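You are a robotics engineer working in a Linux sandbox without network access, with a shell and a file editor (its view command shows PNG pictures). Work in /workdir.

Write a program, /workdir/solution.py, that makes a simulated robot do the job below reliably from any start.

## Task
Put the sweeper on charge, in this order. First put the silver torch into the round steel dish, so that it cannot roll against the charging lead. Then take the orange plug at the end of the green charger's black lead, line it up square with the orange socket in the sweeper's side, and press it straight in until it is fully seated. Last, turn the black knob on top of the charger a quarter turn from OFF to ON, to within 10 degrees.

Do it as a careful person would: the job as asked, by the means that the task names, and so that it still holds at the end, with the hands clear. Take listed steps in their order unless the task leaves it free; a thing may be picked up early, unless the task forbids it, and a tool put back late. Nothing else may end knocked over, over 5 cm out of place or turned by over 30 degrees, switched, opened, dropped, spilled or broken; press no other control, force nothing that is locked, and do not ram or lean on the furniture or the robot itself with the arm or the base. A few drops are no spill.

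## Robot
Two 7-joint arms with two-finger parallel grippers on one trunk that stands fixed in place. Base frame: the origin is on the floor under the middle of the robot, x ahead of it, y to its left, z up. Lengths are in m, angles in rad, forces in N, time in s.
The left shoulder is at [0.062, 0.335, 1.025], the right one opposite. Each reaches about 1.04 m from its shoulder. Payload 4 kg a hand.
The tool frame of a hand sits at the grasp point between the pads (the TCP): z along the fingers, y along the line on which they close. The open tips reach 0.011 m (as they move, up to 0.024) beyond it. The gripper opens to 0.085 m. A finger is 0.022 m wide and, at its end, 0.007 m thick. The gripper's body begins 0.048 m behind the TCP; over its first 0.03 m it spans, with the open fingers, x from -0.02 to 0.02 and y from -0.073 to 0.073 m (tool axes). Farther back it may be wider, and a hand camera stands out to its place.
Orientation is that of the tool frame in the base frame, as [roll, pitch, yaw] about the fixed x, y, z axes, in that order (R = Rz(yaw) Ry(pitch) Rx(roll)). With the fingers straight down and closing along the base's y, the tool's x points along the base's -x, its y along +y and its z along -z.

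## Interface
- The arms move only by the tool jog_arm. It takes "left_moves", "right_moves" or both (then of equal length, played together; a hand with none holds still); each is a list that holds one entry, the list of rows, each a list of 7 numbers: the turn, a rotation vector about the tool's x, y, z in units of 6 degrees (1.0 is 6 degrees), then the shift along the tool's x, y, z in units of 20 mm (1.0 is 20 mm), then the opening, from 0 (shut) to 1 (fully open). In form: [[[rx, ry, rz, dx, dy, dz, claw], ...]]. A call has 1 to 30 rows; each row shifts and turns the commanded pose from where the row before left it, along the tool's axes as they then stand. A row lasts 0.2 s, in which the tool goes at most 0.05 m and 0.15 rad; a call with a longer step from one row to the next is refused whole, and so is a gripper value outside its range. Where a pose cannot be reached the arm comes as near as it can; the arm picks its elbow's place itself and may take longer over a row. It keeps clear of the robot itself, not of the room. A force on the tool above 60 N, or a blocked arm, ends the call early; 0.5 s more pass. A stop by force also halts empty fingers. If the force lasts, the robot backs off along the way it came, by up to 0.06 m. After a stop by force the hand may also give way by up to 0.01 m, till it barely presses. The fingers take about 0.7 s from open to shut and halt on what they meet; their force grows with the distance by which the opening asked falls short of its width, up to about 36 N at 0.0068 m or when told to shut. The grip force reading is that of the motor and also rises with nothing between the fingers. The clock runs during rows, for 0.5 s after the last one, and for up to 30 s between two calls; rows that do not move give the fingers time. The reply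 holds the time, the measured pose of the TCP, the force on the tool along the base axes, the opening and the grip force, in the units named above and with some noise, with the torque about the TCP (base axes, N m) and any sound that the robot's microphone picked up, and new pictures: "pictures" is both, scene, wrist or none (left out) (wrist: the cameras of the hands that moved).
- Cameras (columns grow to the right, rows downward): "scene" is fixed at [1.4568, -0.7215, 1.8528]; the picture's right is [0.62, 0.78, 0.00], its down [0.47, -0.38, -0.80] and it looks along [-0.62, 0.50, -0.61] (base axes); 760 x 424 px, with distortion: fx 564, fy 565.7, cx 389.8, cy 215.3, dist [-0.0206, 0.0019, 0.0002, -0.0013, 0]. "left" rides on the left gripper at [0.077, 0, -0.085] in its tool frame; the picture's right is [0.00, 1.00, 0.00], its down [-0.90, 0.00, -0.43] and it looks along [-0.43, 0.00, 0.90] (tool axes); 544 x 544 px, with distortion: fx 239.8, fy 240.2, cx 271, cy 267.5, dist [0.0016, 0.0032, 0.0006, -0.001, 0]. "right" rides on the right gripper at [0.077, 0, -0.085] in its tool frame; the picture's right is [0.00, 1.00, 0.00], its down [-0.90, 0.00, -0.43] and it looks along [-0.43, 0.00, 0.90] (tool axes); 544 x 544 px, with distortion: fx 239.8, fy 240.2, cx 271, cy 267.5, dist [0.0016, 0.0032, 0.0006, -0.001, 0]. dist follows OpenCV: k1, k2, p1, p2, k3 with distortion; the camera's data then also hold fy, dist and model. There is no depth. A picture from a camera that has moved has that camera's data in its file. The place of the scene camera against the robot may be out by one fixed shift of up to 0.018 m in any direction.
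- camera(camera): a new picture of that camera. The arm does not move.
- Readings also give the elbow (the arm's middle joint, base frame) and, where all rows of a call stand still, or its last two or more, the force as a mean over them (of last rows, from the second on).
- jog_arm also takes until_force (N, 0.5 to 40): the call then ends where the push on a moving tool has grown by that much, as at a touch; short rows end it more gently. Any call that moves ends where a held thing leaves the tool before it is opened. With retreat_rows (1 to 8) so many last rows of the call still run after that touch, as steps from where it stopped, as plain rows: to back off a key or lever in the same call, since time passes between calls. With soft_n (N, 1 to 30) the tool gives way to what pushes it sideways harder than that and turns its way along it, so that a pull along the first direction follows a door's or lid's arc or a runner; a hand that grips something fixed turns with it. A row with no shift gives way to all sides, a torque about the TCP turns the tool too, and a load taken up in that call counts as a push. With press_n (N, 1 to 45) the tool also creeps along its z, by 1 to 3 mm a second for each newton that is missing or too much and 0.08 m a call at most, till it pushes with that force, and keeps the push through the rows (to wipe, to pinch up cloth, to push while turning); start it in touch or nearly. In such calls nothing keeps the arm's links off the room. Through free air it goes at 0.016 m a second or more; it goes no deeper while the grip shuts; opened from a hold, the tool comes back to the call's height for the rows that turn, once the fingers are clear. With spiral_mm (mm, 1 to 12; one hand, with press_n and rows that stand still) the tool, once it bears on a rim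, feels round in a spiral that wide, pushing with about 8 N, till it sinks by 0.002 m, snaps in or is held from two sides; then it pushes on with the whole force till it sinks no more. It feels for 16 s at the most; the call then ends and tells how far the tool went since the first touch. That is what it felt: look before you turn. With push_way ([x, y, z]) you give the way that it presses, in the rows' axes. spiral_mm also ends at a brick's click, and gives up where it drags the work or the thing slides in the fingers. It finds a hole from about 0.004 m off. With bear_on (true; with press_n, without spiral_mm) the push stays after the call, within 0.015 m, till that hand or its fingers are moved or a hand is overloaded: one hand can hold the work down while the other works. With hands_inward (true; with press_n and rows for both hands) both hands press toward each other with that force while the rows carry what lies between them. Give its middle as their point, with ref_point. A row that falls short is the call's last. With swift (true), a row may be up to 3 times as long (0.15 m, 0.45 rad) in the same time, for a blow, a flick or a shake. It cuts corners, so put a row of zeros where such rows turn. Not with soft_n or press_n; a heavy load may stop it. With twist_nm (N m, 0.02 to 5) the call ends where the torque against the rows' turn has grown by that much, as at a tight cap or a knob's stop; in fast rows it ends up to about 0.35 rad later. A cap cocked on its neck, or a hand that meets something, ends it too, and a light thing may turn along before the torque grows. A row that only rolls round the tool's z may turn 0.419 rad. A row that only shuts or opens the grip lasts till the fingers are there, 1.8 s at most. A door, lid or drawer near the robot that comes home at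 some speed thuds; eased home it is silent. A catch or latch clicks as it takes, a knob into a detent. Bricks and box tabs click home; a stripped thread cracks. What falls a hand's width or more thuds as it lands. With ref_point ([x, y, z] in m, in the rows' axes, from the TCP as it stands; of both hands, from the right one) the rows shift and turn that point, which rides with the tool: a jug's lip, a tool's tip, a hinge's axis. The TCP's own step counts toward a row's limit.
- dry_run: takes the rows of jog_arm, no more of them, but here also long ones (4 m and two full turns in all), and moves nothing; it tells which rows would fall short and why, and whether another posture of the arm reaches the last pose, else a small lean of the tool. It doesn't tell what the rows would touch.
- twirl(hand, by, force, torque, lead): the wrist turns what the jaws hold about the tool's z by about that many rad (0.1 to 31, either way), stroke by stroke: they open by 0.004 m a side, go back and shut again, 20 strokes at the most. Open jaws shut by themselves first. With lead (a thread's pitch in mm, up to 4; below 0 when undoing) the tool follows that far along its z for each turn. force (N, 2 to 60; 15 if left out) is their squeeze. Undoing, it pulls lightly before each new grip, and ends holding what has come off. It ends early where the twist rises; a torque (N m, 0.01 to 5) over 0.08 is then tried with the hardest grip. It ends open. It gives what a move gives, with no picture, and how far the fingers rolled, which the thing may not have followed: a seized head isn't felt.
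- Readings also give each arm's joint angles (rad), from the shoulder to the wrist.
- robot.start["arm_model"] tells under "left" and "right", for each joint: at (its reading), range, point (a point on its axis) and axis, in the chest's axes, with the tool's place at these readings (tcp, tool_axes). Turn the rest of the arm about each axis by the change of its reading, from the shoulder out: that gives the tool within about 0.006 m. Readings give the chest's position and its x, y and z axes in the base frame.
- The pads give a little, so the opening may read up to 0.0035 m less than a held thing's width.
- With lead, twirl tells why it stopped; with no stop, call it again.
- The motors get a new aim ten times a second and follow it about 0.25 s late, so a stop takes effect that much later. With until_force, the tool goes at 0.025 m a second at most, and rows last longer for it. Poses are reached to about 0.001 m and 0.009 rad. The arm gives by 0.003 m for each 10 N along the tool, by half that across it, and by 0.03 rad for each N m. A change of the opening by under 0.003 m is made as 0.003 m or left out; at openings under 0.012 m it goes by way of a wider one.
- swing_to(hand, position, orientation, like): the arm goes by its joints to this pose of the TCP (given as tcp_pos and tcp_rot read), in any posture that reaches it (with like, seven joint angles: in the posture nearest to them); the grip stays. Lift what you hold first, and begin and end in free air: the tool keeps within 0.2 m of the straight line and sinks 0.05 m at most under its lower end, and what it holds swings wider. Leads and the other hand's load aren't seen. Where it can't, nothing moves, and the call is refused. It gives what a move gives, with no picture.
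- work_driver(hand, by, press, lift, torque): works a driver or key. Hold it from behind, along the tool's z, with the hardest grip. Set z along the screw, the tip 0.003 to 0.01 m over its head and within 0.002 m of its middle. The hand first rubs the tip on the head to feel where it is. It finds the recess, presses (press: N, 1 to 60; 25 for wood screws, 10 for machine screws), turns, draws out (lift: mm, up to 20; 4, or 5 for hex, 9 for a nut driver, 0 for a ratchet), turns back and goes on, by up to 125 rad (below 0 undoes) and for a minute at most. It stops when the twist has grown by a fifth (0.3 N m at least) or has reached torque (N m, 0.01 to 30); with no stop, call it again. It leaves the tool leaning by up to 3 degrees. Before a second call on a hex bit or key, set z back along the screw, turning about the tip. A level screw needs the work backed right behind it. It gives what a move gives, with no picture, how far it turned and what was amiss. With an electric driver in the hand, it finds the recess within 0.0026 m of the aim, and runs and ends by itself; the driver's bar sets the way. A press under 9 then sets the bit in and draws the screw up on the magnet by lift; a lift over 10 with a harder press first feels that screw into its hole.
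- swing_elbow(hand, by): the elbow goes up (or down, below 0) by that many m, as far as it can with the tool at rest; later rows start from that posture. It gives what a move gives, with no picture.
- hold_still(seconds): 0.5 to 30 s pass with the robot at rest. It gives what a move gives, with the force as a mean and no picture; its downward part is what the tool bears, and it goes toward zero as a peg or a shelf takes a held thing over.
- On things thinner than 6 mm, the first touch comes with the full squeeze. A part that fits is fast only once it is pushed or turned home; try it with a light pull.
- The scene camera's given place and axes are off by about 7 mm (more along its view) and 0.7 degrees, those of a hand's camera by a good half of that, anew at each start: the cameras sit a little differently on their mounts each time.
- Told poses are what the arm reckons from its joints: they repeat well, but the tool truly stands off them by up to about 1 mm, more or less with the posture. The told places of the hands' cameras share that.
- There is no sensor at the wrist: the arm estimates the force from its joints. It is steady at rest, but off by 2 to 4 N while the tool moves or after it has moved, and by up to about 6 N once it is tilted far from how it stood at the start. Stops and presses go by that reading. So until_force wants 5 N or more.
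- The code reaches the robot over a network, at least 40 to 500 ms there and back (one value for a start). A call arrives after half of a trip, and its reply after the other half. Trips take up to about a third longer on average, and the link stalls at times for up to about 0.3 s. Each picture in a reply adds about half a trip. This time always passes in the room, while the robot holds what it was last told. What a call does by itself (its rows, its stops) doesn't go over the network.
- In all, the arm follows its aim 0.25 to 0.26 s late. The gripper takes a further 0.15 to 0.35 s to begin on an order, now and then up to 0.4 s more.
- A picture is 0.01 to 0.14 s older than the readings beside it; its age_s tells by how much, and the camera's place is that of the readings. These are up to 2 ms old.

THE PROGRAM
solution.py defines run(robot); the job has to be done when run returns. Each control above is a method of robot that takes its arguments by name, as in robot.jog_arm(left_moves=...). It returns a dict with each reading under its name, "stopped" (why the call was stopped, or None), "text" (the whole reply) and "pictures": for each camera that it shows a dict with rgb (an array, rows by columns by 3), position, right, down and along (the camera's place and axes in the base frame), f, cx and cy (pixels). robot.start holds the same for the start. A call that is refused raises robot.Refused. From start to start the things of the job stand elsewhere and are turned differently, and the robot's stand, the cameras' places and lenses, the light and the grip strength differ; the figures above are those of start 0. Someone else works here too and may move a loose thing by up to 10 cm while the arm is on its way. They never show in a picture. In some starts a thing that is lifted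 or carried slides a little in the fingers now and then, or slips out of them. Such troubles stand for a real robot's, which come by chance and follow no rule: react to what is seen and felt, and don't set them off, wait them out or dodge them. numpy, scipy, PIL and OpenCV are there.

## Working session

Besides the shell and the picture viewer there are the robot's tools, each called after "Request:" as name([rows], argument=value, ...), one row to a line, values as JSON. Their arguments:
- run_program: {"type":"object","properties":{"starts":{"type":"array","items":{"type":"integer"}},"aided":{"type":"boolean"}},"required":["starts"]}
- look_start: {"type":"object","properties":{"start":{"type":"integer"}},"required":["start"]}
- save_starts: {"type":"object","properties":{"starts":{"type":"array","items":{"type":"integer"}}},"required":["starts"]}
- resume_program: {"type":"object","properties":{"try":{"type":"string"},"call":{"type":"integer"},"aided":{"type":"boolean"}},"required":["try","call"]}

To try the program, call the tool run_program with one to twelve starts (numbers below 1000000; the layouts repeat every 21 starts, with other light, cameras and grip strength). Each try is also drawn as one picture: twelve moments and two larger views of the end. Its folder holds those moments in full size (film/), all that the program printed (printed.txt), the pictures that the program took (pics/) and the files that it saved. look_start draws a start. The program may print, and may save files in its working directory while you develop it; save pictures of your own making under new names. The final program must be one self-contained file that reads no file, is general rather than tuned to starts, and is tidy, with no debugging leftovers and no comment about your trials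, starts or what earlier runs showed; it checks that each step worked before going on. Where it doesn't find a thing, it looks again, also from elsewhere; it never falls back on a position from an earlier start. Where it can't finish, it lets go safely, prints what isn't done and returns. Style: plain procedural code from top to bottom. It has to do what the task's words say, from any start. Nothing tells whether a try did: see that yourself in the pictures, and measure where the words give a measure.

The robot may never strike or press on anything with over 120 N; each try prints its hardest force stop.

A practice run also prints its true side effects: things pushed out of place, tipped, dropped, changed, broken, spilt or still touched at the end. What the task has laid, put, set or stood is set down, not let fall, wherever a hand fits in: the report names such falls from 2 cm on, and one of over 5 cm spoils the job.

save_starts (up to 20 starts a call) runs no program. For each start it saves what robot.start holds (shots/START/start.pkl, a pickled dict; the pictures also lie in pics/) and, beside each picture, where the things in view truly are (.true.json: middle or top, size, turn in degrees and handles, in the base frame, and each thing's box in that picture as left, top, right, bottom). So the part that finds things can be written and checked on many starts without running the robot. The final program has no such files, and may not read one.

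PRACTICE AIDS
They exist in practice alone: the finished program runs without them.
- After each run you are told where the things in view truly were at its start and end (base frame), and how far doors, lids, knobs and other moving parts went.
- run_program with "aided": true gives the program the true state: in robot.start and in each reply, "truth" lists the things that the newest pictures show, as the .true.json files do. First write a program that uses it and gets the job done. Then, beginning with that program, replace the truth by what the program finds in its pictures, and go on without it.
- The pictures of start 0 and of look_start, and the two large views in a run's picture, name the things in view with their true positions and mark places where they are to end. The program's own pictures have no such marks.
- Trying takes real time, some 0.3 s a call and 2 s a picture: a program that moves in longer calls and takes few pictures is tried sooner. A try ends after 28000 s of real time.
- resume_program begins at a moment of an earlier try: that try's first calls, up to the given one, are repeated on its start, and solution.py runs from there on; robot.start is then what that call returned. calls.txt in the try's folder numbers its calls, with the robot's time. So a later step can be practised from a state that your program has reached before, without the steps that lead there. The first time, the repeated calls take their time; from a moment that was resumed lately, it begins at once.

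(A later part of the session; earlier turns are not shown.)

```bash
cd /workdir; cat dev/p1_core.py
```

```text
"""Put the sweeper on charge: torch into the dish, plug into the socket, knob to ON."""
import cv2
import numpy as np
from scipy import ndimage, optimize
from scipy.spatial.transform import Rotation

HANDS = ("left", "right")
UP = np.array([0.0, 0.0, 1.0])

# Sizes of the things (m). An outline lists (place along the axis, radius).
BENCH_Z = 0.90
CHARGER_TOP_Z = 1.0
KNOB_TOP_Z = 1.022
DISH_RADIUS, DISH_RIM_Z, DISH_FLOOR_Z = 0.074, 0.942, 0.911
SOCKET_RIM_Z = 0.871
TORCH = np.array([(-0.0835, 0.0135), (-0.06, 0.0145), (0.024, 0.0155), (0.042, 0.022), (0.0835, 0.022)])
PLUG = np.array([(-0.045, 0.0078), (-0.0251, 0.018), (0.0168, 0.018), (0.0183, 0.0165), (0.0184, 0.014), (0.045, 0.014)])
SOCKET = np.array([(-0.0314, 0.0211), (-0.0029, 0.0211), (0.0, 0.0184)])
BORE = (-0.0018, 0.0162)
KNOB_FOOT = np.array([(0.0, 0.016), (0.006, 0.016)])
SEAT_DEPTH = 0.025
WRIST_TO_TCP = 0.3095

# All that is known during one run: the robot, its last readings and what was found.
now = {}
rng = np.random.default_rng(1)


class Trouble(Exception):
    """A step did not work."""


# ---------------------------------------------------------------- geometry

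def unit(v):
    v = np.asarray(v, float)
    return v / np.maximum(np.linalg.norm(v, axis=-1, keepdims=True), 1e-12)


def level(angle):
    """The level direction with this bearing."""
    angle = np.asarray(angle, float)
    return np.stack([np.cos(angle), np.sin(angle), np.zeros_like(angle)], -1)


def bearing(v):
    return np.arctan2(v[..., 1], v[..., 0])


def wrapped(angle):
    return (angle + np.pi) % (2 * np.pi) - np.pi


def tool_axes(z, x):
    """Rotation matrices with this z and with x as near to the given one as can be."""
    z, x = np.broadcast_arrays(unit(z), np.asarray(x, float))
    x = unit(x - z * np.sum(x * z, -1, keepdims=True))
    return np.stack([x, np.cross(z, x), z], -1)


def turn(vector):
    return Rotation.from_rotvec(vector).as_matrix()


def turn_between(start, end):
    """The rotation vector, in base axes, that takes one orientation to another."""
    return Rotation.from_matrix(end @ np.swapaxes(start, -1, -2)).as_rotvec()


def combinations(*lists):
    return [g.ravel() for g in np.meshgrid(*lists, indexing="ij")]


# ---------------------------------------------------------------- the arms' kinematics

def read_arm(model, chest):
    axis = unit(model["axis"])
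    low, high = np.array(model["range"]).T
    return {"at": np.array(model["at"]), "low": low, "high": high, "axis": axis,
            "skew": np.array([np.cross(np.eye(3), a) for a in axis]),
            "point": np.array(model["point"]) + chest, "tcp": np.array(model["tcp"]) + chest,
            "tool": tool_axes(model["tool_axes"][2], model["tool_axes"][0])}


def chain(hand, q):
    """Tool place, tool axes, joint places and joint axes for each row of joint angles."""
    arm = now["arms"][hand]
    change = np.atleast_2d(q) - arm["at"]
    rot, shift = np.eye(3)[None], np.zeros((len(change), 3))
    points, axes = np.empty((2, len(change), 7, 3))
    for i, skew in enumerate(arm["skew"]):
        points[:, i] = rot @ arm["point"][i] + shift
        axes[:, i] = rot @ arm["axis"][i]
        angle = change[:, i, None, None]
        rot = rot @ (np.eye(3) + np.sin(angle) * skew + (1 - np.cos(angle)) * (skew @ skew))
        shift = points[:, i] - rot @ arm["point"][i]
    return rot @ arm["tcp"] + shift, rot @ arm["tool"], points, axes


def solve(hand, q, place, rot, rounds):
    """Move the joints by least steps toward the tool poses; also gives the error left."""
    arm = now["arms"][hand]
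    for k in range(rounds + 1):
        tcp, tool, points, axes = chain(hand, q)
        error = np.hstack([place - tcp, 0.3 * turn_between(tool, rot)])
        if k == rounds:
            return q, np.linalg.norm(error, axis=1)
        slope = np.concatenate([np.cross(axes, tcp[:, None] - points), 0.3 * axes], 2)
        square = np.swapaxes(slope, 1, 2) @ slope + 2e-4 * np.eye(6)
        step = (slope @ np.linalg.solve(square, error[..., None]))[..., 0]
        step *= np.minimum(1, 0.35 / (np.abs(step).max(1, keepdims=True) + 1e-9))
        q = np.clip(q + step, arm["low"], arm["high"])


def postures(hand, place, rot, each):
    """Several postures for every tool pose: the angles and the pose that each belongs to."""
    arm = now["arms"][hand]
    which = np.repeat(np.arange(len(place)), each)
    place, rot = place[which], rot[which]
    out = place - WRIST_TO_TCP * rot[:, :, 2] - arm["point"][1]
    facing = bearing(np.cross(arm["axis"][1], UP))
    q = rng.uniform([-0.5, 0.3, -0.7, 1.0, -2.4, -1.2, -2.6], [0.5, 0.9, 0.7, 1.8, 2.4, 1.6, 2.6], (len(which), 7))
    q[:, 0] += wrapped(arm["at"][0] + (bearing(out) - facing) * arm["axis"][0, 2])
    q[::each] = joints(hand)
    q, _ = solve(hand, q, place, rot, 14)
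    q[:, 4::2] = np.where(np.abs(q[:, 4::2]) >= arm["high"][4::2], -0.95 * q[:, 4::2], q[:, 4::2])
    q, error = solve(hand, q, place, rot, 14)
    return q[error < 5e-4], which[error < 5e-4]


# ---------------------------------------------------------------- keeping clear

def finger_reach(width):
    """How far the finger tips stand beyond the TCP."""
    return 0.024 - 0.057 + np.sqrt(0.057 ** 2 - (width / 2 - 0.0065) ** 2)


def hand_balls(width):
    """Balls (x, y, z, radius) in the tool frame that cover the hand, margin included."""
    tip, half = finger_reach(width), width / 2
    balls = [(0, 0, -0.265, 0.058), (0, 0, -0.215, 0.054), (0, 0, -0.165, 0.052), (0, 0, -0.12, 0.047),
             (0, 0, -0.07, 0.027), (0.085, 0, -0.094, 0.033)]
    for side in (-1, 1):
        balls += [(0.06, side * 0.028, -0.148, 0.032), (-0.044, side * 0.008, -0.09, 0.023),
                  (0, side * (0.03 + 0.3 * width), -0.06, 0.024), (0, side * (half + 0.012), tip - 0.05, 0.021)]
        balls += [(x, side * (half + y), tip - z, 0.002)
                  for x in (-0.011, 0.011) for y, z in ((0.007, 0), (0.008, 0.012), (0.009, 0.025))]
    return np.array(balls)


def hand_in_room(place, rot, balls):
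    return place[:, None] + balls[:, :3] @ np.swapaxes(rot, 1, 2)


def link_balls(points):
    """Balls along upper arm and forearm: their middles and radii, margin included."""
    upper, fore = np.linspace(0.3, 1, 6)[:, None], np.linspace(0.2, 1, 5)[:, None]
    middles = np.concatenate([points[:, 1, None] * (1 - upper) + points[:, 3, None] * upper,
                              points[:, 3, None] * (1 - fore) + points[:, 5, None] * fore], 1)
    return middles, np.array([0.06, 0.06, 0.06, 0.06, 0.068, 0.075, 0.066, 0.058, 0.056, 0.058, 0.064])


def block(origin, angle, low, high):
    """An upright box, given by two corners in a frame with this origin and bearing."""
    rot, low, high = turn(UP * angle), np.array(low), np.array(high)
    return "block", np.array([origin[0], origin[1], 0]) + rot @ (low + high) / 2, rot, (high - low) / 2


def rod(start, end, radius):
    return "rod", np.asarray(start, float), np.asarray(end, float), radius


def distance_to(thing, points):
    kind, middle, other, size = thing
    d = points - middle
    if kind == "block":
        d = np.abs(d @ other) - size
        return np.linalg.norm(np.maximum(d, 0), axis=-1) + np.minimum(d.max(-1), 0)
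    if kind == "rod":
        along = other - middle
        share = np.clip(d @ along / (along @ along), 0, 1)
        return np.linalg.norm(d - share[..., None] * along, axis=-1) - size
    return np.hypot(np.hypot(d[..., 0], d[..., 1]) - other, np.maximum(d[..., 2], 0)) - size


def obstacles(hand, without=(), parked=True):
    """The robot's own parts and all that is known of the room, but for the things named."""
    other = HANDS[hand == "left"]
    tcp, tool, points, _ = (x[0] for x in chain(other, now["home"][other] if parked else joints(other)))
    own = now["arms"][hand]["point"]
    things = [block((0, 0), 0, (-0.12, -0.46, 0.8), (0.18, 0.46, 0.9)), rod((0, 0, 0.9), (0, 0, 1.9), 0.05),
              rod((0, 0, 1.6), (0, 0, 1.9), 0.12), rod(own[0], own[1], 0.05), rod(points[0], points[1], 0.06),
              rod(points[1], points[3], 0.07), rod(points[3], points[5], 0.07),
              rod(points[5], tcp - 0.04 * tool[:, 2], 0.09)]
    for name, parts in now["room"].items():
        if name not in without:
            things += parts
    return things


def gaps(middles, radii, things):
    return np.min([distance_to(thing, middles) for thing in things], 0) - radii


def ease_of_gaps(gap, radii):
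    """1 with room to spare, 0 at the margin, below 0 in touch. Finger tips may come close."""
    return np.minimum(gap / np.where(radii > 0.01, 0.025, 0.002), 1).min(-1)


def ease_of_posture(hand, q, width, things):
    arm = now["arms"][hand]
    tcp, tool, points, _ = chain(hand, q)
    balls = hand_balls(width)
    links, link_radii = link_balls(points)
    radii = np.concatenate([link_radii, balls[:, 3]])
    gap = gaps(np.concatenate([links, hand_in_room(tcp, tool, balls)], 1), radii, things)
    travel_left = np.minimum(q - arm["low"], arm["high"] - q).min(1)
    return np.minimum(ease_of_gaps(gap, radii), (travel_left - 0.04) / 0.25)


def ease_of_pose(hand, place, rot, width, things):
    """A quick rating of tool poses, by the wrist's distance and the hand's room alone."""
    stretch = np.linalg.norm(place - WRIST_TO_TCP * rot[:, :, 2] - now["arms"][hand]["point"][1], axis=1)
    ease = np.minimum(np.minimum((0.729 - stretch) / 0.025, (stretch - 0.26) / 0.04), 1)
    balls, near = hand_balls(width), ease > 0
    if near.any():
        gap = gaps(hand_in_room(place[near], rot[near], balls), balls[:, 3], things)
        ease[near] = np.minimum(ease[near], ease_of_gaps(gap, balls[:, 3]))
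    return ease


def rehearse(hand, q, legs, things):
    """Play straight moves (place, rot, width) from each posture; gives their ease and end postures."""
    q = np.array(q, ndmin=2)
    ease = np.ones(len(q))
    for place, rot, width in legs:
        start, tool, _, _ = chain(hand, q)
        shift, twist = place - start, turn_between(tool, rot)
        steps = int(max(np.linalg.norm(shift, axis=1).max() / 0.02, np.linalg.norm(twist, axis=1).max() / 0.08)) + 1
        for share in np.arange(1, steps + 1) / steps:
            live = ease > -2
            if not live.any():
                return ease, q
            goal = start[live] + share * shift[live], turn(share * twist[live]) @ tool[live]
            after, error = solve(hand, q[live], *goal, 3)
            smooth = (0.45 - np.abs(after - q[live]).max(1)) / 0.2
            ease[live] = np.min([ease[live], ease_of_posture(hand, after, width, things),
                                 smooth, (0.002 - error) / 0.001], 0)
            q[live] = after
    return ease, q


def best_from_here(hand, legs, worth, things):
    """Of several courses, each a row in every leg, the poses of the best that begins in the present posture."""
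    ease, _ = rehearse(hand, np.tile(joints(hand), (len(worth), 1)), legs, things)
    best = np.argmax(np.where(ease > -0.2, ease + worth, -np.inf))
    if ease[best] <= -0.2:
        raise Trouble("the %s arm has no free way from where it stands" % hand)
    return best, [(place[best], rot[best]) for place, rot, _ in legs]


def checked(hand, legs, without):
    """The poses of one course, once it is found free from the present posture."""
    legs = [(place[None], rot[None], width) for place, rot, width in legs]
    return best_from_here(hand, legs, np.zeros(1), obstacles(hand, without))[1]


def best_course(hand, legs, worth, things, each=12):
    """Of several courses, each a row in every leg, choose one and the posture to begin it in."""
    q, which = postures(hand, legs[0][0], legs[0][1], each)
    free = ease_of_posture(hand, q, legs[0][2], things) > 0
    q, which = q[free], which[free]
    if not len(q):
        return None
    ease, _ = rehearse(hand, q, [(place[which], rot[which], width) for place, rot, width in legs], things)
    score = ease + worth[which] - 0.04 * np.abs(q - joints(hand)).max(1) - 0.08 * np.abs(q[:, 2])
    best = np.argmax(np.where(ease > 0, score, -np.inf))
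    if ease[best] <= 0:
        return None
    return {"hand": hand, "q": q[best], "index": which[best], "ease": ease[best], "score": score[best],
            "poses": [(place[which[best]], rot[which[best]]) for place, rot, _ in legs]}


def joint_route(hand, goal, things):
    """Postures that lead to the goal with free straight joint moves between them."""
    arm, start, width = now["arms"][hand], joints(hand), opening(hand)
    least = min(0.3, ease_of_posture(hand, np.array([start, goal]), width, things).min() - 0.05)

    def free(a, b):
        steps = np.linspace(a, b, int(np.abs(b - a).max() / 0.05) + 2)
        return ease_of_posture(hand, steps, width, things).min() >= least

    if free(start, goal):
        return [goal]
    upright = np.array([0, 0.1, 0, 1.1, 0, 1.5, 0])
    for spread in (0.15, 0.35, 0.7, 1.2):
        lifts = rng.uniform(0, 0.9, (150, 1)) * [0, 1, 1, 1, 0, 0.5, 0]
        vias = [end + lifts * (upright - end) + rng.normal(0, spread, (150, 7)) * [1, 0.5, 1, 0.5, 1, 1, 1]
                for end in (start, (start + goal) / 2, goal)]
        vias = np.clip(np.vstack(vias), arm["low"] + 0.15, arm["high"] - 0.15)
        vias = vias[ease_of_posture(hand, vias, width, things) > 0.6]
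        vias = vias[np.argsort(np.linalg.norm(vias - start, axis=1) + np.linalg.norm(vias - goal, axis=1))][:70]
        outward, inward = [], []
        for via in vias:
            from_start, to_goal = free(start, via), free(via, goal)
            if from_start and to_goal:
                return [via, goal]
            outward += [via] * int(from_start)
            inward += [via] * int(to_goal)
        for first in outward[:10]:
            for second in inward[:10]:
                if free(first, second):
                    return [first, second, goal]
    raise Trouble("no free way for the %s arm" % hand)


# ---------------------------------------------------------------- moving

def joints(hand):
    return np.array(now["state"][hand + "_joint angles"])


def opening(hand):
    return float(np.clip(now["state"][hand + "_width"], 0, 0.085))


def pose(hand):
    state = now["state"]
    return np.array(state[hand + "_tcp_pos"]), Rotation.from_euler("xyz", state[hand + "_tcp_rot"]).as_matrix()


def force(hand):
    return np.array(now["state"][hand + "_wrist_force"])


def jog(hand, rows, **options):
    """Send rows of (turn, shift) in tool axes with the opening last asked; tells why it stopped."""
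    claw = now["width"][hand] / 0.085
    rows = [[*map(float, twist / np.radians(6)), *map(float, shift / 0.02), float(claw)] for twist, shift in rows]
    for first in range(0, len(rows), 30):
        try:
            now["state"] = now["robot"].jog_arm(**{hand + "_moves": [rows[first:first + 30]]}, **options)
        except now["robot"].Refused as refusal:
            raise Trouble("a move was refused: %s" % refusal)
        if now["state"]["stopped"]:
            return now["state"]["stopped"]
    return None


def rest(hand, count, **options):
    return jog(hand, [(np.zeros(3), np.zeros(3))] * count, **options)


def set_fingers(hand, width):
    now["width"][hand] = min(width, 0.085)
    rest(hand, 3)


def glide(hand, poses, step=0.025, **options):
    """Take the tool along straight lines through the poses; tells why it stopped early."""
    here, tool = pose(hand)
    rows = []
    for place, rot in poses:
        twist = tool.T @ turn_between(tool, rot)
        count = int(max(np.linalg.norm(place - here) / step, np.linalg.norm(twist) / min(0.1, 5 * step))) + 1
        rows += [(twist / count, (tool @ turn(twist * k / count)).T @ (place - here) / count) for k in range(count)]
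        here, tool = place, rot
    return jog(hand, rows, **options)


def go(hand, poses, step=0.025):
    """Glide through free air and check that the tool arrived."""
    stopped = glide(hand, poses, step)
    if stopped or np.linalg.norm(pose(hand)[0] - poses[-1][0]) > 0.006:
        raise Trouble("the %s hand fell short (%s)" % (hand, stopped))


def nudge(hand, shift, step, **options):
    """Shift the tool in a straight line, in base axes; tells why it stopped early."""
    place, rot = pose(hand)
    return glide(hand, [(place + shift, rot)], step, **options)


def heard(*sounds):
    return any(sound in line for line in now["state"]["text"].splitlines() if line.startswith("heard") for sound in sounds)


def travel(hand, goal):
    """Swing the arm by its joints into a posture, round all that is known."""
    start = joints(hand)
    for q in joint_route(hand, goal, obstacles(hand, parked=False)):
        for part in np.linspace(start, q, int(np.abs(q - start)[:6].max() / 1.0) + 2)[1:]:
            place, rot, _, _ = chain(hand, part)
            angles = Rotation.from_matrix(rot[0]).as_euler("xyz")
            try:
                now["state"] = now["robot"].swing_to(hand=hand, position=place[0].tolist(),
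                                                     orientation=angles.tolist(), like=part.tolist())
            except now["robot"].Refused as refusal:
                raise Trouble("a swing was refused: %s" % refusal)
            if now["state"]["stopped"] or np.abs(joints(hand) - part).max() > 0.25:
                raise Trouble("the %s arm did not get there (%s)" % (hand, now["state"]["stopped"]))
        start = q


def park(hand):
    if np.abs(joints(hand) - now["home"][hand]).max() > 0.1:
        travel(hand, now["home"][hand])


def begin(plan):
    """Bring the plan's hand, open, to its first pose, and the other one out of its way."""
    hand = plan["hand"]
    park(HANDS[hand == "left"])
    if opening(hand) < 0.084:
        set_fingers(hand, 0.085)
    travel(hand, plan["q"])
    return hand


# ---------------------------------------------------------------- the room

def note_charger(knob, angle):
    """The charger is screwed to a corner of the bench; tall things stand at that end."""
    now["knob"], now["angle"] = knob, angle
    now["room"]["bench"] = [block(knob, angle, (-0.15, -0.09, 0.6), (0.65, 1.15, BENCH_Z)),
                            block(knob, angle, (0.13, -0.09, BENCH_Z), (0.29, 0.14, 1.05)),
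                            block(knob, angle, (-0.15, 0.85, BENCH_Z), (0.65, 1.15, 1.2))]
    now["room"]["charger"] = [block(knob, angle, (-0.14, -0.11, BENCH_Z), (0.05, 0.11, CHARGER_TOP_Z))]
    now["room"]["knob"] = [rod((*knob[:2], CHARGER_TOP_Z), (*knob[:2], 1.005), 0.02)]


def note_socket(rim):
    """The socket stands off the sweeper's side, under the cab's door and its handle."""
    now["socket"], angle = rim, now["angle"]
    now["room"]["sweeper"] = [block(rim, angle, (-1.2, 0.047, 0), (0.18, 1.0, 1.2)),
                              block(rim, angle, (-1.2, 0.005, 1.13), (0.375, 1.0, 2.1)),
                              block(rim, angle, (-1.2, 0.005, 1.0), (-0.07, 1.0, 1.13)),
                              block(rim, angle, (-1.2, -0.07, 0), (-0.33, 1.0, 1.1)),
                              block(rim, angle, (0.32, -0.04, 1.24), (0.375, 0.01, 1.5))]
    now["room"]["socket"] = [block(rim, angle, (-0.026, -0.026, rim[2] - 0.04), (0.026, 0.05, rim[2]))]


def note_dish(middle):
    now["dish"] = np.array([middle[0], middle[1], DISH_RIM_Z])
    now["room"]["dish"] = [("ring", now["dish"] - 0.003 * UP, DISH_RADIUS - 0.003, 0.003)]


def note_lying(name, middle, axis, outline):
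    now[name] = middle, axis
    radius = outline[:, 1].max()
    now["room"][name] = [rod(middle + (outline[0, 0] + radius / 2) * axis,
                             middle + (outline[-1, 0] - radius / 2) * axis, radius)]




def note_plugged_in():
    """The lead rises out of the plug and hangs over to the bench."""
    top = now["socket"] + 0.11 * UP
    edge = top + 0.2 * level(now["angle"]) - 0.1 * level(now["angle"] + np.pi / 2) - 0.07 * UP
    now["room"]["plug"] = [rod(now["socket"], top, 0.025), rod(top, edge, 0.03)]
```

```bash
cd /workdir; cat dev/p2_vision.py
```

```text
# ---------------------------------------------------------------- pictures

def ramp(x, low, high):
    return np.clip((x - low) / (high - low), 0, 1)


def eye_of(view):
    return view["position"] + view["axes"] @ now["mount"][view["camera"]]


def project(view, points):
    local = (points - eye_of(view)) @ view["axes"]
    x, y = np.moveaxis(np.clip(local[..., :2] / np.maximum(local[..., 2:], 1e-3), -2.5, 2.5), -1, 0)
    (k1, k2, p1, p2, k3), r2 = view["dist"], x * x + y * y
    bend = 1 + r2 * (k1 + r2 * (k2 + r2 * k3))
    bent = [x * bend + 2 * p1 * x * y + p2 * (r2 + 2 * x * x), y * bend + 2 * p2 * x * y + p1 * (r2 + 2 * y * y)]
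    return np.stack(bent, -1) * view["focal"] + view["centre"]


def values_at(image, pixels):
    return ndimage.map_coordinates(image, [pixels[..., 1], pixels[..., 0]], order=1)


def corners(xs, ys, zs):
    return np.column_stack(combinations(xs, ys, zs))


def unhidden(view):
    """1 where a picture shows the room, 0 where the robot stands in the way."""
    clear = np.ones(view["light"].shape, np.float32)
    for hand in HANDS:
        place, rot = pose(hand)
        middles, radii = link_balls(chain(hand, joints(hand))[2])
        middles, width = middles[0], opening(hand)
        if hand != view["camera"]:
            balls = hand_balls(width)
            middles, radii = np.vstack([middles, place + balls[:, :3] @ rot.T]), np.append(radii, balls[:, 3])
        for middle, radius in zip(middles, radii):
            depth = (middle - eye_of(view)) @ view["axes"][:, 2]
            if depth > 2 * radius:
                x, y = project(view, middle)
                cv2.circle(clear, (int(x), int(y)), int(0.85 * view["focal"][0] * radius / depth), 0, -1)
        tip, half = finger_reach(width), width / 2
        parts = [corners([-0.022, 0.012], [-0.075, 0.075], [-0.075, -0.048])]
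        for side in (-1, 1):
            pad = corners([-0.012, 0.012], side * (half + np.array([0, 0.009])), [tip, tip - 0.04])
            joint = corners([-0.018, 0.018], side * (half + np.array([0, 0.026])), [tip - 0.036])
            parts += [pad, np.vstack([joint, corners([-0.02, 0.02], [side * 0.01, side * 0.07], [-0.06])])]
        for part in parts:
            if ((place + part @ rot.T - eye_of(view)) @ view["axes"][:, 2]).min() > 0.01:
                cv2.fillConvexPoly(clear, cv2.convexHull(project(view, place + part @ rot.T).astype(np.int32)), 0)
    return clear


def as_view(camera, picture):
    """A picture with its camera's data and, for each pixel, how much it looks like each material."""
    rgb = cv2.GaussianBlur(np.asarray(picture["rgb"], np.float32), (0, 0), 0.7)
    red, green, blue = np.moveaxis(rgb + 2, -1, 0)
    view = {"camera": camera, "position": np.array(picture["position"], float), "light": red,
            "axes": tool_axes(picture["along"], picture["right"]), "dist": picture.get("dist", np.zeros(5)),
            "focal": np.array([picture["f"], picture.get("fy", picture["f"])]),
            "centre": np.array([picture["cx"], picture["cy"]]), "redness": 250 * (red - green) / (red + 30), "shade": -green,
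            "colours": np.array([red, green, blue])}
    if camera in HANDS and opening(camera) > 0.0845:
        check_mount(view)
    warm, yellow = np.log(red / green), np.log(green / blue)
    clear, lit = unhidden(view), ramp(green, 25, 45)
    woody = (warm > 0.1) & (warm < 0.42) & (yellow > 0.18) & (yellow < 0.65) & (red > 90)
    wood_tone = np.median((warm + yellow)[woody]) if woody.mean() > 0.02 else 0.55
    tone = warm + yellow - wood_tone
    grey = ramp(-tone, 0.14, 0.34) * ramp(tone, -0.95, -0.75) * ramp(warm, -0.22, -0.12)
    orange = ramp(warm, 0.38, 0.52) * ramp(yellow, 0.4, 0.6) * ramp(red, 35, 60)
    green_paint = ramp(-warm, 0.04, 0.16) * ramp(-np.abs(yellow), -0.35, -0.2) * lit
    view.update(clear=clear, orange=orange * clear, green=green_paint * clear, dark=(1 - ramp(green, 35, 65)) * clear,
                white=ramp(red, 100, 150) * ramp(-np.abs(warm) - np.abs(yellow), -0.35, -0.2) * clear,
                steel=grey * lit * clear, silver=(2 * grey - 1) * ramp(green, 45, 75) * clear,
                wood=ramp(-np.abs(tone), -0.3, -0.18) * ramp(red, 45, 70) * clear)
    return view


def snap(camera):
    return as_view(camera, now["robot"].camera(camera=camera)["pictures"][camera])


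# ---------------------------------------------------------------- finding things by their pattern

def pattern_of(name, along, across):
    """What a thing looks like from above: (material, where, weight), in the thing's own frame."""
    ring = np.hypot(along, across)
    if name == "charger":
        top = (np.abs(along + 0.045) < 0.085) & (np.abs(across - 0.025) < 0.075)
        label = (np.abs(along + 0.085) < 0.035) & (np.abs(across - 0.025) < 0.065)
        return [("green", top & ~label & (ring > 0.02), 0.5), ("white", label, 0.4), ("green", label, -0.4),
                ("dark", ring < 0.016, 0.1)]
    if name == "dish":
        return [("steel", ring < DISH_RADIUS - 0.002, 1), ("steel", np.abs(ring - DISH_RADIUS - 0.012) < 0.01, -1)]
    if name == "socket":
        return [("orange", ring < 0.018, 1), ("orange", np.abs(ring - 0.048) < 0.012, -2), ("wood", ring < 0.05, -1)]
    outline = PLUG if name == "plug" else TORCH
    out = np.maximum(np.abs(across) - np.interp(along, *outline.T), np.abs(along) - outline[-1, 0])
    if name == "plug":
        return [("orange", out < 0, 0.9), ("orange", (out > 0.003) & (out < 0.02), -1),
                ("dark", np.hypot(along + 0.058, 1.5 * across) < 0.012, 0.2)]
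    return [("silver", out < -0.003, 0.5), ("silver", (out > 0) & (out < 0.016), -0.5)]


def search(name, view, centre, reach, height, allowed=None):
    """Lay a thing's pattern over the picture in all places and turns: best score, place and bearing."""
    grain, span = {"charger": (0.006, 30), "dish": (0.004, 24)}.get(name, (0.003, 35))
    steps = grain * np.arange(-int(reach / grain) - span, int(reach / grain) + span + 1)
    places = np.stack(np.broadcast_arrays(centre[0] + steps[:, None], centre[1] + steps, height), -1)
    pixels = project(view, places)
    barred = np.linalg.norm((places - centre)[..., :2], axis=-1) > reach
    if allowed:
        barred |= ~allowed(places)
    offsets = grain * np.arange(-span, span + 1)
    layers = {layer: values_at(view[layer], pixels) for layer, _, _ in pattern_of(name, offsets, offsets)}
    best = -np.inf, centre, 0.0
    for angle in np.radians(np.arange(0, 360, 360 if name in ("dish", "socket") else 7.5)):
        along = np.cos(angle) * offsets[:, None] + np.sin(angle) * offsets
        across = np.cos(angle) * offsets - np.sin(angle) * offsets[:, None]
        kernels = dict.fromkeys(layers, 0)
        for layer, where, weight in pattern_of(name, along, across):
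            kernels[layer] = kernels[layer] + np.float32(weight * where / where.sum())
        score = sum(cv2.filter2D(layers[layer], -1, kernels[layer]) for layer in layers) - 9 * barred
        at = np.unravel_index(score.argmax(), score.shape)
        if score[at] > best[0]:
            best = score[at], places[at], angle
    return best


# ---------------------------------------------------------------- measuring things by their edges

def solid(outline):
    """The visible border of a round solid along x: points on it and their direction, clockwise in the picture."""
    def border(to_pixels):
        hulls, points, ways = [], [], []
        for piece in zip(outline, outline[1:]):
            rims = np.vstack([hoop(*rim) for rim in piece])
            pixels = to_pixels(rims).astype(np.float32)
            order = cv2.convexHull(pixels, returnPoints=False)[:, 0]
            hulls.append((rims[order], pixels[order]))
        for k, (rim, _) in enumerate(hulls):
            on, way = along_lines(rim, np.roll(rim, -1, 0), to_pixels)
            pixels, outward = with_outward(on, way, to_pixels)
            outer = [all(cv2.pointPolygonTest(other, tuple(map(float, pixel)), True) < (-0.25 if j < k else 0)
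                         for j, (_, other) in enumerate(hulls) if j != k) for pixel in pixels + 0.2 * outward]
            points.append(on[outer])
            ways.append(way[outer])
        return np.vstack(points), np.vstack(ways)

    return border


def hoop(spot, radius, start=0.0, end=2 * np.pi):
    """A circle round the x axis, or a part of it; angles count from z toward y."""
    angles = np.linspace(start, end, 73)
    return np.column_stack([np.full(73, spot), radius * np.sin(angles), radius * np.cos(angles)])


def with_outward(points, ways, to_pixels):
    """The pixels of points on a border, and the directions in the picture that lead out over it."""
    pixels = to_pixels(points)
    return pixels, unit(to_pixels(points + 1e-4 * ways) - pixels)[:, ::-1] * [1, -1]


def joined(*borders):
    return lambda to_pixels: tuple(np.vstack(parts) for parts in zip(*(border(to_pixels) for border in borders)))


def along_lines(starts, ends, to_pixels):
    """Points along straight lines, two pixels apart, and the lines' directions."""
    lengths = np.append(0, np.cumsum(np.linalg.norm(to_pixels(ends) - to_pixels(starts), axis=1)))
    at = np.interp(np.arange(1, lengths[-1], max(2, lengths[-1] / 600)), lengths, np.arange(len(lengths)))
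    line = np.minimum(at.astype(int), len(starts) - 1)
    return starts[line] + (at - line)[:, None] * (ends - starts)[line], unit(ends - starts)[line]


def lines(*paths):
    """A border made of fixed paths, each clockwise round the thing as the camera sees it."""
    starts, ends = (np.vstack([np.array(path, float)[part] for path in paths]) for part in (np.s_[:-1], np.s_[1:]))
    return lambda to_pixels: along_lines(starts, ends, to_pixels)


def rectangle(x0, x1, y0, y1):
    return [(x0, y0, 0), (x0, y1, 0), (x1, y1, 0), (x1, y0, 0), (x0, y0, 0)]


def circle(radius):
    return radius * level(np.linspace(0, -2 * np.pi, 73))


def edges_near(view, layer, pixels, outward, window):
    """How far out from each pixel the layer falls off (or the colour changes) most steeply, and how steeply."""
    steps = np.arange(-window - 1.5, window + 1.6, 0.5)
    sideways = outward[:, None, None, ::-1] * [1, -1] * np.array([-1, 0, 1])[:, None, None]
    across = pixels[:, None, None] + sideways + steps[:, None] * outward[:, None, None]
    profiles = np.array([values_at(image, across).mean(1) for image in view[layer].reshape(-1, *view["light"].shape)])
    fall = profiles[..., :-4] - profiles[..., 4:]
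    fall = fall[0] if len(fall) == 1 else np.linalg.norm(fall, axis=0)
    peak = 1 + (fall * np.exp(-0.5 * (steps[2:-2] / window) ** 2))[:, 1:-1].argmax(1)
    before, top, after = (fall[np.arange(len(fall)), peak + k] for k in (-1, 0, 1))
    nudge = 0.25 * (after - before) / np.maximum(2 * top - before - after, 1e-6)
    inside = (pixels > window + 2).all(1) & (pixels < np.array(view["light"].shape[::-1]) - window - 3).all(1)
    return steps[2:-2][peak] + np.clip(nudge, -0.5, 0.5), np.where(inside & (np.abs(nudge) < 0.6), np.maximum(top, 0), 0)


def fit_edges(views, layer, border, place, rot, doubt, contrast, windows=(9, 6, 4, 2.5, 2), masked=True):
    """Shift and turn a shape until its border lies on the edges in the pictures.

    `doubt` tells how far the guess may be off: three shifts and three turns in the shape's own axes.
    Gives the pose and the share of the border that was seen in its place.
    """
    change, doubt = np.zeros(6), np.array(doubt) + 1e-7

    def pixels_of(view, points, change):
        return project(view, place + (change[:3] + points @ turn(change[3:]).T) @ rot.T)

    for window in windows:
        slopes, misses, trust = [], [], []
        for view in views:
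            points, ways = border(lambda p: pixels_of(view, p, change))
            pixels, outward = with_outward(points, ways, lambda p: pixels_of(view, p, change))
            miss, strength = edges_near(view, layer, pixels, outward, window)
            shown = values_at(view["clear"], pixels + 3 * outward) > 0.5 if masked else miss < np.inf
            slope = [np.sum((pixels_of(view, points, change + step) - pixels) * outward, 1) for step in 1e-5 * np.eye(6)]
            slopes.append(np.transpose(slope)[shown] * 1e5 * doubt)
            misses.append(miss[shown])
            trust.append(ramp(strength[shown], 0.3 * contrast, contrast))
        slopes, misses, trust = np.vstack(slopes), np.hstack(misses), np.hstack(trust)
        if trust.sum() < 12:
            return place, rot, 0.0
        step, left = np.zeros(6), misses
        for scale in window * np.array([1, 0.6, 0.4, 0.3, 0.2, 0.2]):
            weighted = slopes.T * (0.25 * trust / (1 + (left / scale) ** 2) ** 2)
            step = np.linalg.solve(weighted @ slopes + np.eye(6), weighted @ misses - change / doubt)
            left = misses - slopes @ step
        change = change + step * doubt
    return place + rot @ change[:3], rot @ turn(change[3:]), np.mean(trust * (np.abs(left) < 1))


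def finger_borders():
    """The open fingers' borders as the hand's camera sees them, in the tool frame."""
    right = np.array([[(-0.011, 0.0426, -0.02), (-0.011, 0.0426, 0.002)], [(-0.005, 0.0426, 0.011), (0.005, 0.0426, 0.011)],
                      [(0.0092, 0.0435, 0.0097), (0.0092, 0.049, 0.0097)]])
    return lines(*right, *(right[:, ::-1] * [1, -1, 1]))


def check_mount(view):
    """A camera sits a little off its told place; its own open fingers show by how much."""
    hand = view["camera"]
    now["backlit"][hand] = np.maximum(now["backlit"].get(hand, 0), view["light"])
    plain = dict(view, fingers=-np.minimum(now["backlit"][hand], 130))
    place, rot = pose(hand)
    on, ways = finger_borders()(lambda p: project(view, place + p @ rot.T))
    on, ways = place + on[::2] @ rot.T, ways[::2] @ rot.T
    _, outward = with_outward(on, ways, lambda p: project(view, p))
    steps = np.arange(-0.012, 0.0121, 0.0012)
    shifts = (corners(steps, steps, 2 * steps[5:-5]) + now["mount"][hand]) @ view["axes"].T
    pixels = project(view, on + shifts[:, None])
    fall = values_at(plain["fingers"], pixels - 2.5 * outward) - values_at(plain["fingers"], pixels + 2.5 * outward)
    guess = place + shifts[np.minimum(fall, 60).sum(1).argmax()]
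    seen, _, share = fit_edges([plain], "fingers", finger_borders(), guess, rot, [0.003] * 3 + [0] * 3, 25,
                               (4, 3, 2, 2), masked=False)
    if share > now["mount_share"].get(hand, 0.72):
        now["mount"][hand], now["mount_share"][hand] = now["mount"][hand] - (seen - place) @ view["axes"], share


def frame_of(axis, side=None):
    """Axes of a long thing: x along it, y to its side (level unless given)."""
    side = np.cross(UP, axis) if side is None else side
    return tool_axes(np.cross(axis, side), axis)


def fit_torch(view, middle, rot, doubt):
    """Shift and turn the torch's shape onto the picture; `doubt` frees three of the six ways to move.

    The torch is a mirror: it is silver where it shows the ceiling and brown where it shows the bench.
    """
    spot, angle = combinations(np.arange(-0.081, 0.082, 0.006), np.linspace(0, 2 * np.pi, 24, endpoint=False))
    radius = np.interp(spot, *TORCH.T)
    out = np.column_stack([(radius - np.interp(spot + 0.001, *TORCH.T)) / 0.001, np.cos(angle), np.sin(angle)])
    skin, normal = np.column_stack([spot, radius[:, None] * out[:, 1:]]), unit(out)
    steps, score = np.linspace(-1, 1, 9), 0.0
    moves = np.zeros((len(steps) ** 3, 6))
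    moves[:, np.flatnonzero(doubt)] = corners(steps, steps, steps)
    for scale in (1, 0.4, 0.12):
        eye = (eye_of(view) - middle) @ rot
        to_eye = unit(eye - skin)
        facing = np.sum(to_eye * normal, 1)
        bright = (facing > 0.05) & ((2 * facing[:, None] * normal - to_eye) @ rot[2] > 0)
        border, ways = (x[::4] for x in solid(TORCH)(lambda p: project(view, middle + p @ rot.T)))
        outward = unit(np.cross(ways, border - eye))
        points = np.vstack([skin[bright], border + 0.002 * outward, border + 0.008 * outward])
        weights = np.append(unit(facing[bright] * radius[bright]) ** 2, np.full(2 * len(border), -0.5 / len(border))) / 2
        tries = scale * moves * doubt
        moved = middle + (tries[:, None, :3] + points @ np.swapaxes(turn(tries[:, 3:]), 1, 2)) @ rot.T
        scores = values_at(view["silver"], project(view, moved)) @ weights - 0.002 * scale * np.abs(moves).sum(1)
        best = tries[scores.argmax()]
        middle, rot, score = middle + rot @ best[:3], rot @ turn(best[3:]), scores.max()
    return score, middle, rot


# ---------------------------------------------------------------- seeing the things of the job

def on_bench(points):
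    along, across, _ = np.moveaxis((points - now["knob"]) @ turn(UP * now["angle"]), -1, 0)
    return (along > -0.14) & (along < 0.6) & (across > np.where(along < 0.07, 0.12, -0.05)) & (across < 1.0)


def see_charger(view, centre, reach):
    """Score, foot of the knob, and the direction from the label toward the knob's side."""
    score, knob, angle = search("charger", view, centre, reach, CHARGER_TOP_Z)
    label = lines(rectangle(-0.1195, -0.0495, -0.04, 0.09))
    knob, rot, share = fit_edges([view], "light", label, knob, turn(UP * angle), [0.01, 0.01, 0, 0, 0, 0.1], 25)
    return score - 0.2 * (share < 0.3), knob, rot[:, 0]


def see_dish(view, centre, reach):
    """Score and middle of the dish's rim."""
    score, middle, _ = search("dish", view, centre, reach, DISH_RIM_Z, on_bench)
    rim = lines(circle(DISH_RADIUS))
    middle, _, share = fit_edges([view], "steel", rim, middle, np.eye(3), [0.01, 0.01, 0, 0, 0, 0], 0.3)
    return score + 0.4 * (share - 0.6), middle, UP


def see_torch_in_dish(view):
    """The share of its border that was seen, and the middle and axis, of a torch whose tail stands over the rim."""
    middles, axes = torch_in_dish(np.radians(np.arange(0, 360, 3)))
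    tails = middles + np.array([-0.078, -0.07, -0.062])[:, None, None] * axes + 0.008 * UP
    beside = 0.025 * unit(np.cross(UP, axes))
    shine = [values_at(view["silver"], project(view, tails + k * beside)).mean(0) for k in (0, -1, 1)]
    best = np.argmax(ndimage.uniform_filter1d(shine[0] - np.maximum(shine[1], shine[2]), 3, mode="wrap"))
    fits = []
    for swing in (0, -0.12, 0.12, -0.24, 0.24):
        axis = turn(swing * UP) @ axes[best]
        guess = middles[best] + 0.06 * (axis - axes[best]), frame_of(axis)
        fits.append(fit_edges([view], "colours", solid(TORCH), *guess, [0.01, 0.008, 0.002, 0, 0.04, 0.1], 25, (6, 4, 3, 2)))
    middle, rot, share = max(fits, key=lambda fit: fit[2])
    return share, middle, rot[:, 0]


def see_torch(view, centre, reach):
    """Score, middle and axis (toward the head) of the torch where it lies in the dish or on the bench."""
    share, middle, axis = see_torch_in_dish(view)
    if share > 0.45 and view["camera"] in HANDS:
        return 0.3 + share, middle, axis

    def beside_dish(points):
        return on_bench(points) & (np.linalg.norm((points - now["dish"])[..., :2], axis=-1) > DISH_RADIUS + 0.01)

    _, place, angle = search("torch", view, centre, reach, BENCH_Z + 0.027, beside_dish)
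    guesses = [torch_on_bench(*place[:2], angle + half) for half in (0, np.pi)]
    if "torch" in now:
        guesses.append(now["torch"])
    fits = [fit_torch(view, middle, frame_of(axis), [0.024, 0.012, 0, 0, 0, 0.2]) for middle, axis in guesses]
    score, middle, rot = max(fits, key=lambda fit: fit[0])
    return score, *torch_on_bench(*middle[:2], bearing(rot[:, 0]))


def see_plug(view, centre, reach):
    """Score, middle and axis (toward the nose) of the plug where it lies on the bench."""
    score, place, angle = search("plug", view, centre, reach, BENCH_Z + 0.018, on_bench)
    middle, rot, share = fit_edges([view], "redness", solid(PLUG), place, turn(UP * angle),
                                   [0.01, 0.01, 0.0005, 0, 0.01, 0.2], 25)
    return score - 0.3 * (share < 0.3), middle, rot[:, 0]


def see_socket(view, centre, reach):
    """Score and middle of the socket's rim, beside the bench."""
    score, place, _ = search("socket", view, centre, reach, SOCKET_RIM_Z - 0.016, lambda points: ~on_bench(points))
    rim, _, share = fit_edges([view], "redness", solid(SOCKET), place + 0.016 * UP, frame_of(UP, level(0.0)),
                              [0.003, 0.02, 0.02, 0, 0, 0], 20)
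    return score - 0.3 * (share < 0.3), rim, UP


def measure_socket(views):
    """The middle of the socket's rim from close by, and the share of its edges that was seen."""
    rot = tool_axes((now["socket"] - eye_of(views[-1])) * [1, 1, 0], UP)
    mouth = lines(hoop(*SOCKET[-1], 0.75 * np.pi, 1.25 * np.pi), hoop(*BORE, -0.6 * np.pi, 0.6 * np.pi))
    doubt = [0.004, 0.008, 0.008, 0, 0, 0]
    rim, _, _ = fit_edges(views, "redness", solid(SOCKET), now["socket"], rot, doubt, 20, (14, 9, 6, 4))
    rim, _, share = fit_edges(views, "colours", joined(solid(SOCKET), mouth), rim, rot, doubt, 20, (3, 2.5, 2, 2))
    return rim, share


def cover(view, outline, middle, rot):
    """Mark a round solid as standing in the way in a picture."""
    points = np.vstack([hoop(1.02 * spot, radius + 0.001) for spot, radius in outline])
    cv2.fillConvexPoly(view["clear"], cv2.convexHull(project(view, middle + points @ rot.T).astype(np.int32)), 0)


def see_held_plug(view, held):
    """The plug's middle and axis in the tool frame. It can slide and pivot between the pads."""
    place, rot = pose(view["camera"])
    doubt, best = [0.008, 0.002, 0.005, 0, 0.25, 0.02], (None, None, 0)
    for slide, pivot in zip(*combinations([0, -0.01, 0.01, -0.02, 0.02], [0, 0.3, -0.3])):
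        swing = rot @ turn([0, pivot, 0])
        guess = place + swing @ (held[0] + slide * held[1]), frame_of(swing @ held[1], rot[:, 1])
        middle, frame, _ = fit_edges([view], "redness", solid(PLUG), *guess, doubt, 25, (9, 6, 4, 3))
        fit = fit_edges([view], "colours", solid(PLUG), middle, frame, doubt, 25, (2.5, 2, 2))
        best = max(best, fit, key=lambda fit: fit[2])
        if best[2] > 0.75:
            break
    middle, frame, share = best
    if share < 0.5:
        raise Trouble("the plug was not seen between the fingers")
    cover(view, PLUG, middle, frame)
    return (middle - place) @ rot, frame[:, 0] @ rot


def see_plug_in_socket(view):
    """How deep the plug stands in the socket, by a picture from the side; 0 if it does not stand there."""
    upright = tool_axes((now["socket"] - eye_of(view)) * [1, 1, 0], -UP)
    seat = now["socket"] + (PLUG[-1, 0] - SEAT_DEPTH) * UP
    around = dict(view, clear=view["clear"].copy())
    cover(around, PLUG[:4] * [1.2, 1], seat, upright)
    rim, _, share = fit_edges([around], "colours", solid(SOCKET), now["socket"], upright * [-1, -1, 1],
                              [0.002, 0.002, 0.001, 0, 0, 0], 20, (3, 2, 2))
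    seat += rim - now["socket"]
    cover(view, SOCKET, rim, upright * [-1, -1, 1])
    doubt = [0.008, 0.002, 0.001, 0, 0.02, 0.05]
    middle, rot, _ = fit_edges([view], "redness", solid(PLUG[:4]), seat, upright, doubt, 25, (9, 6, 4, 3))
    middle, rot, seen = fit_edges([view], "colours", solid(PLUG[:4]), middle, rot, np.multiply(doubt, 0.3), 25, (2.5, 2))
    return (rim - middle)[2] + PLUG[-1, 0] if min(share, seen) > 0.4 else 0.0


def see_pointer(view):
    """Measure where the knob is, and give the bearing of its white pointer."""
    score, knob, ahead = see_charger(view, now["knob"], 0.04)
    knob, _, share = fit_edges([view], "shade", solid(KNOB_FOOT), knob, frame_of(UP, ahead), [0, 0.002, 0.002, 0, 0, 0],
                               15, (6, 4, 2.5, 2))
    top, angles = knob + (KNOB_TOP_Z - CHARGER_TOP_Z) * UP, np.radians(np.arange(0, 360, 3.0))
    rays = np.arange(0.006, 0.0161, 0.001)[:, None, None] * level(angles)
    shine = values_at(view["light"], project(view, top + rays)).mean(0)
    _, rot, mark = fit_edges([view], "light", lines(rectangle(0.005, 0.017, -0.0013, 0.0013)), top,
                             turn(UP * angles[shine.argmax()]), [0.001, 0.001, 0, 0, 0, 0.2], 20, (3, 2, 2))
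    if score < 0.5 or share < 0.25 or mark < 0.5:
        raise Trouble("the knob was not seen well")
    note_charger(knob, bearing(ahead))
    return bearing(rot[:, 0])
```

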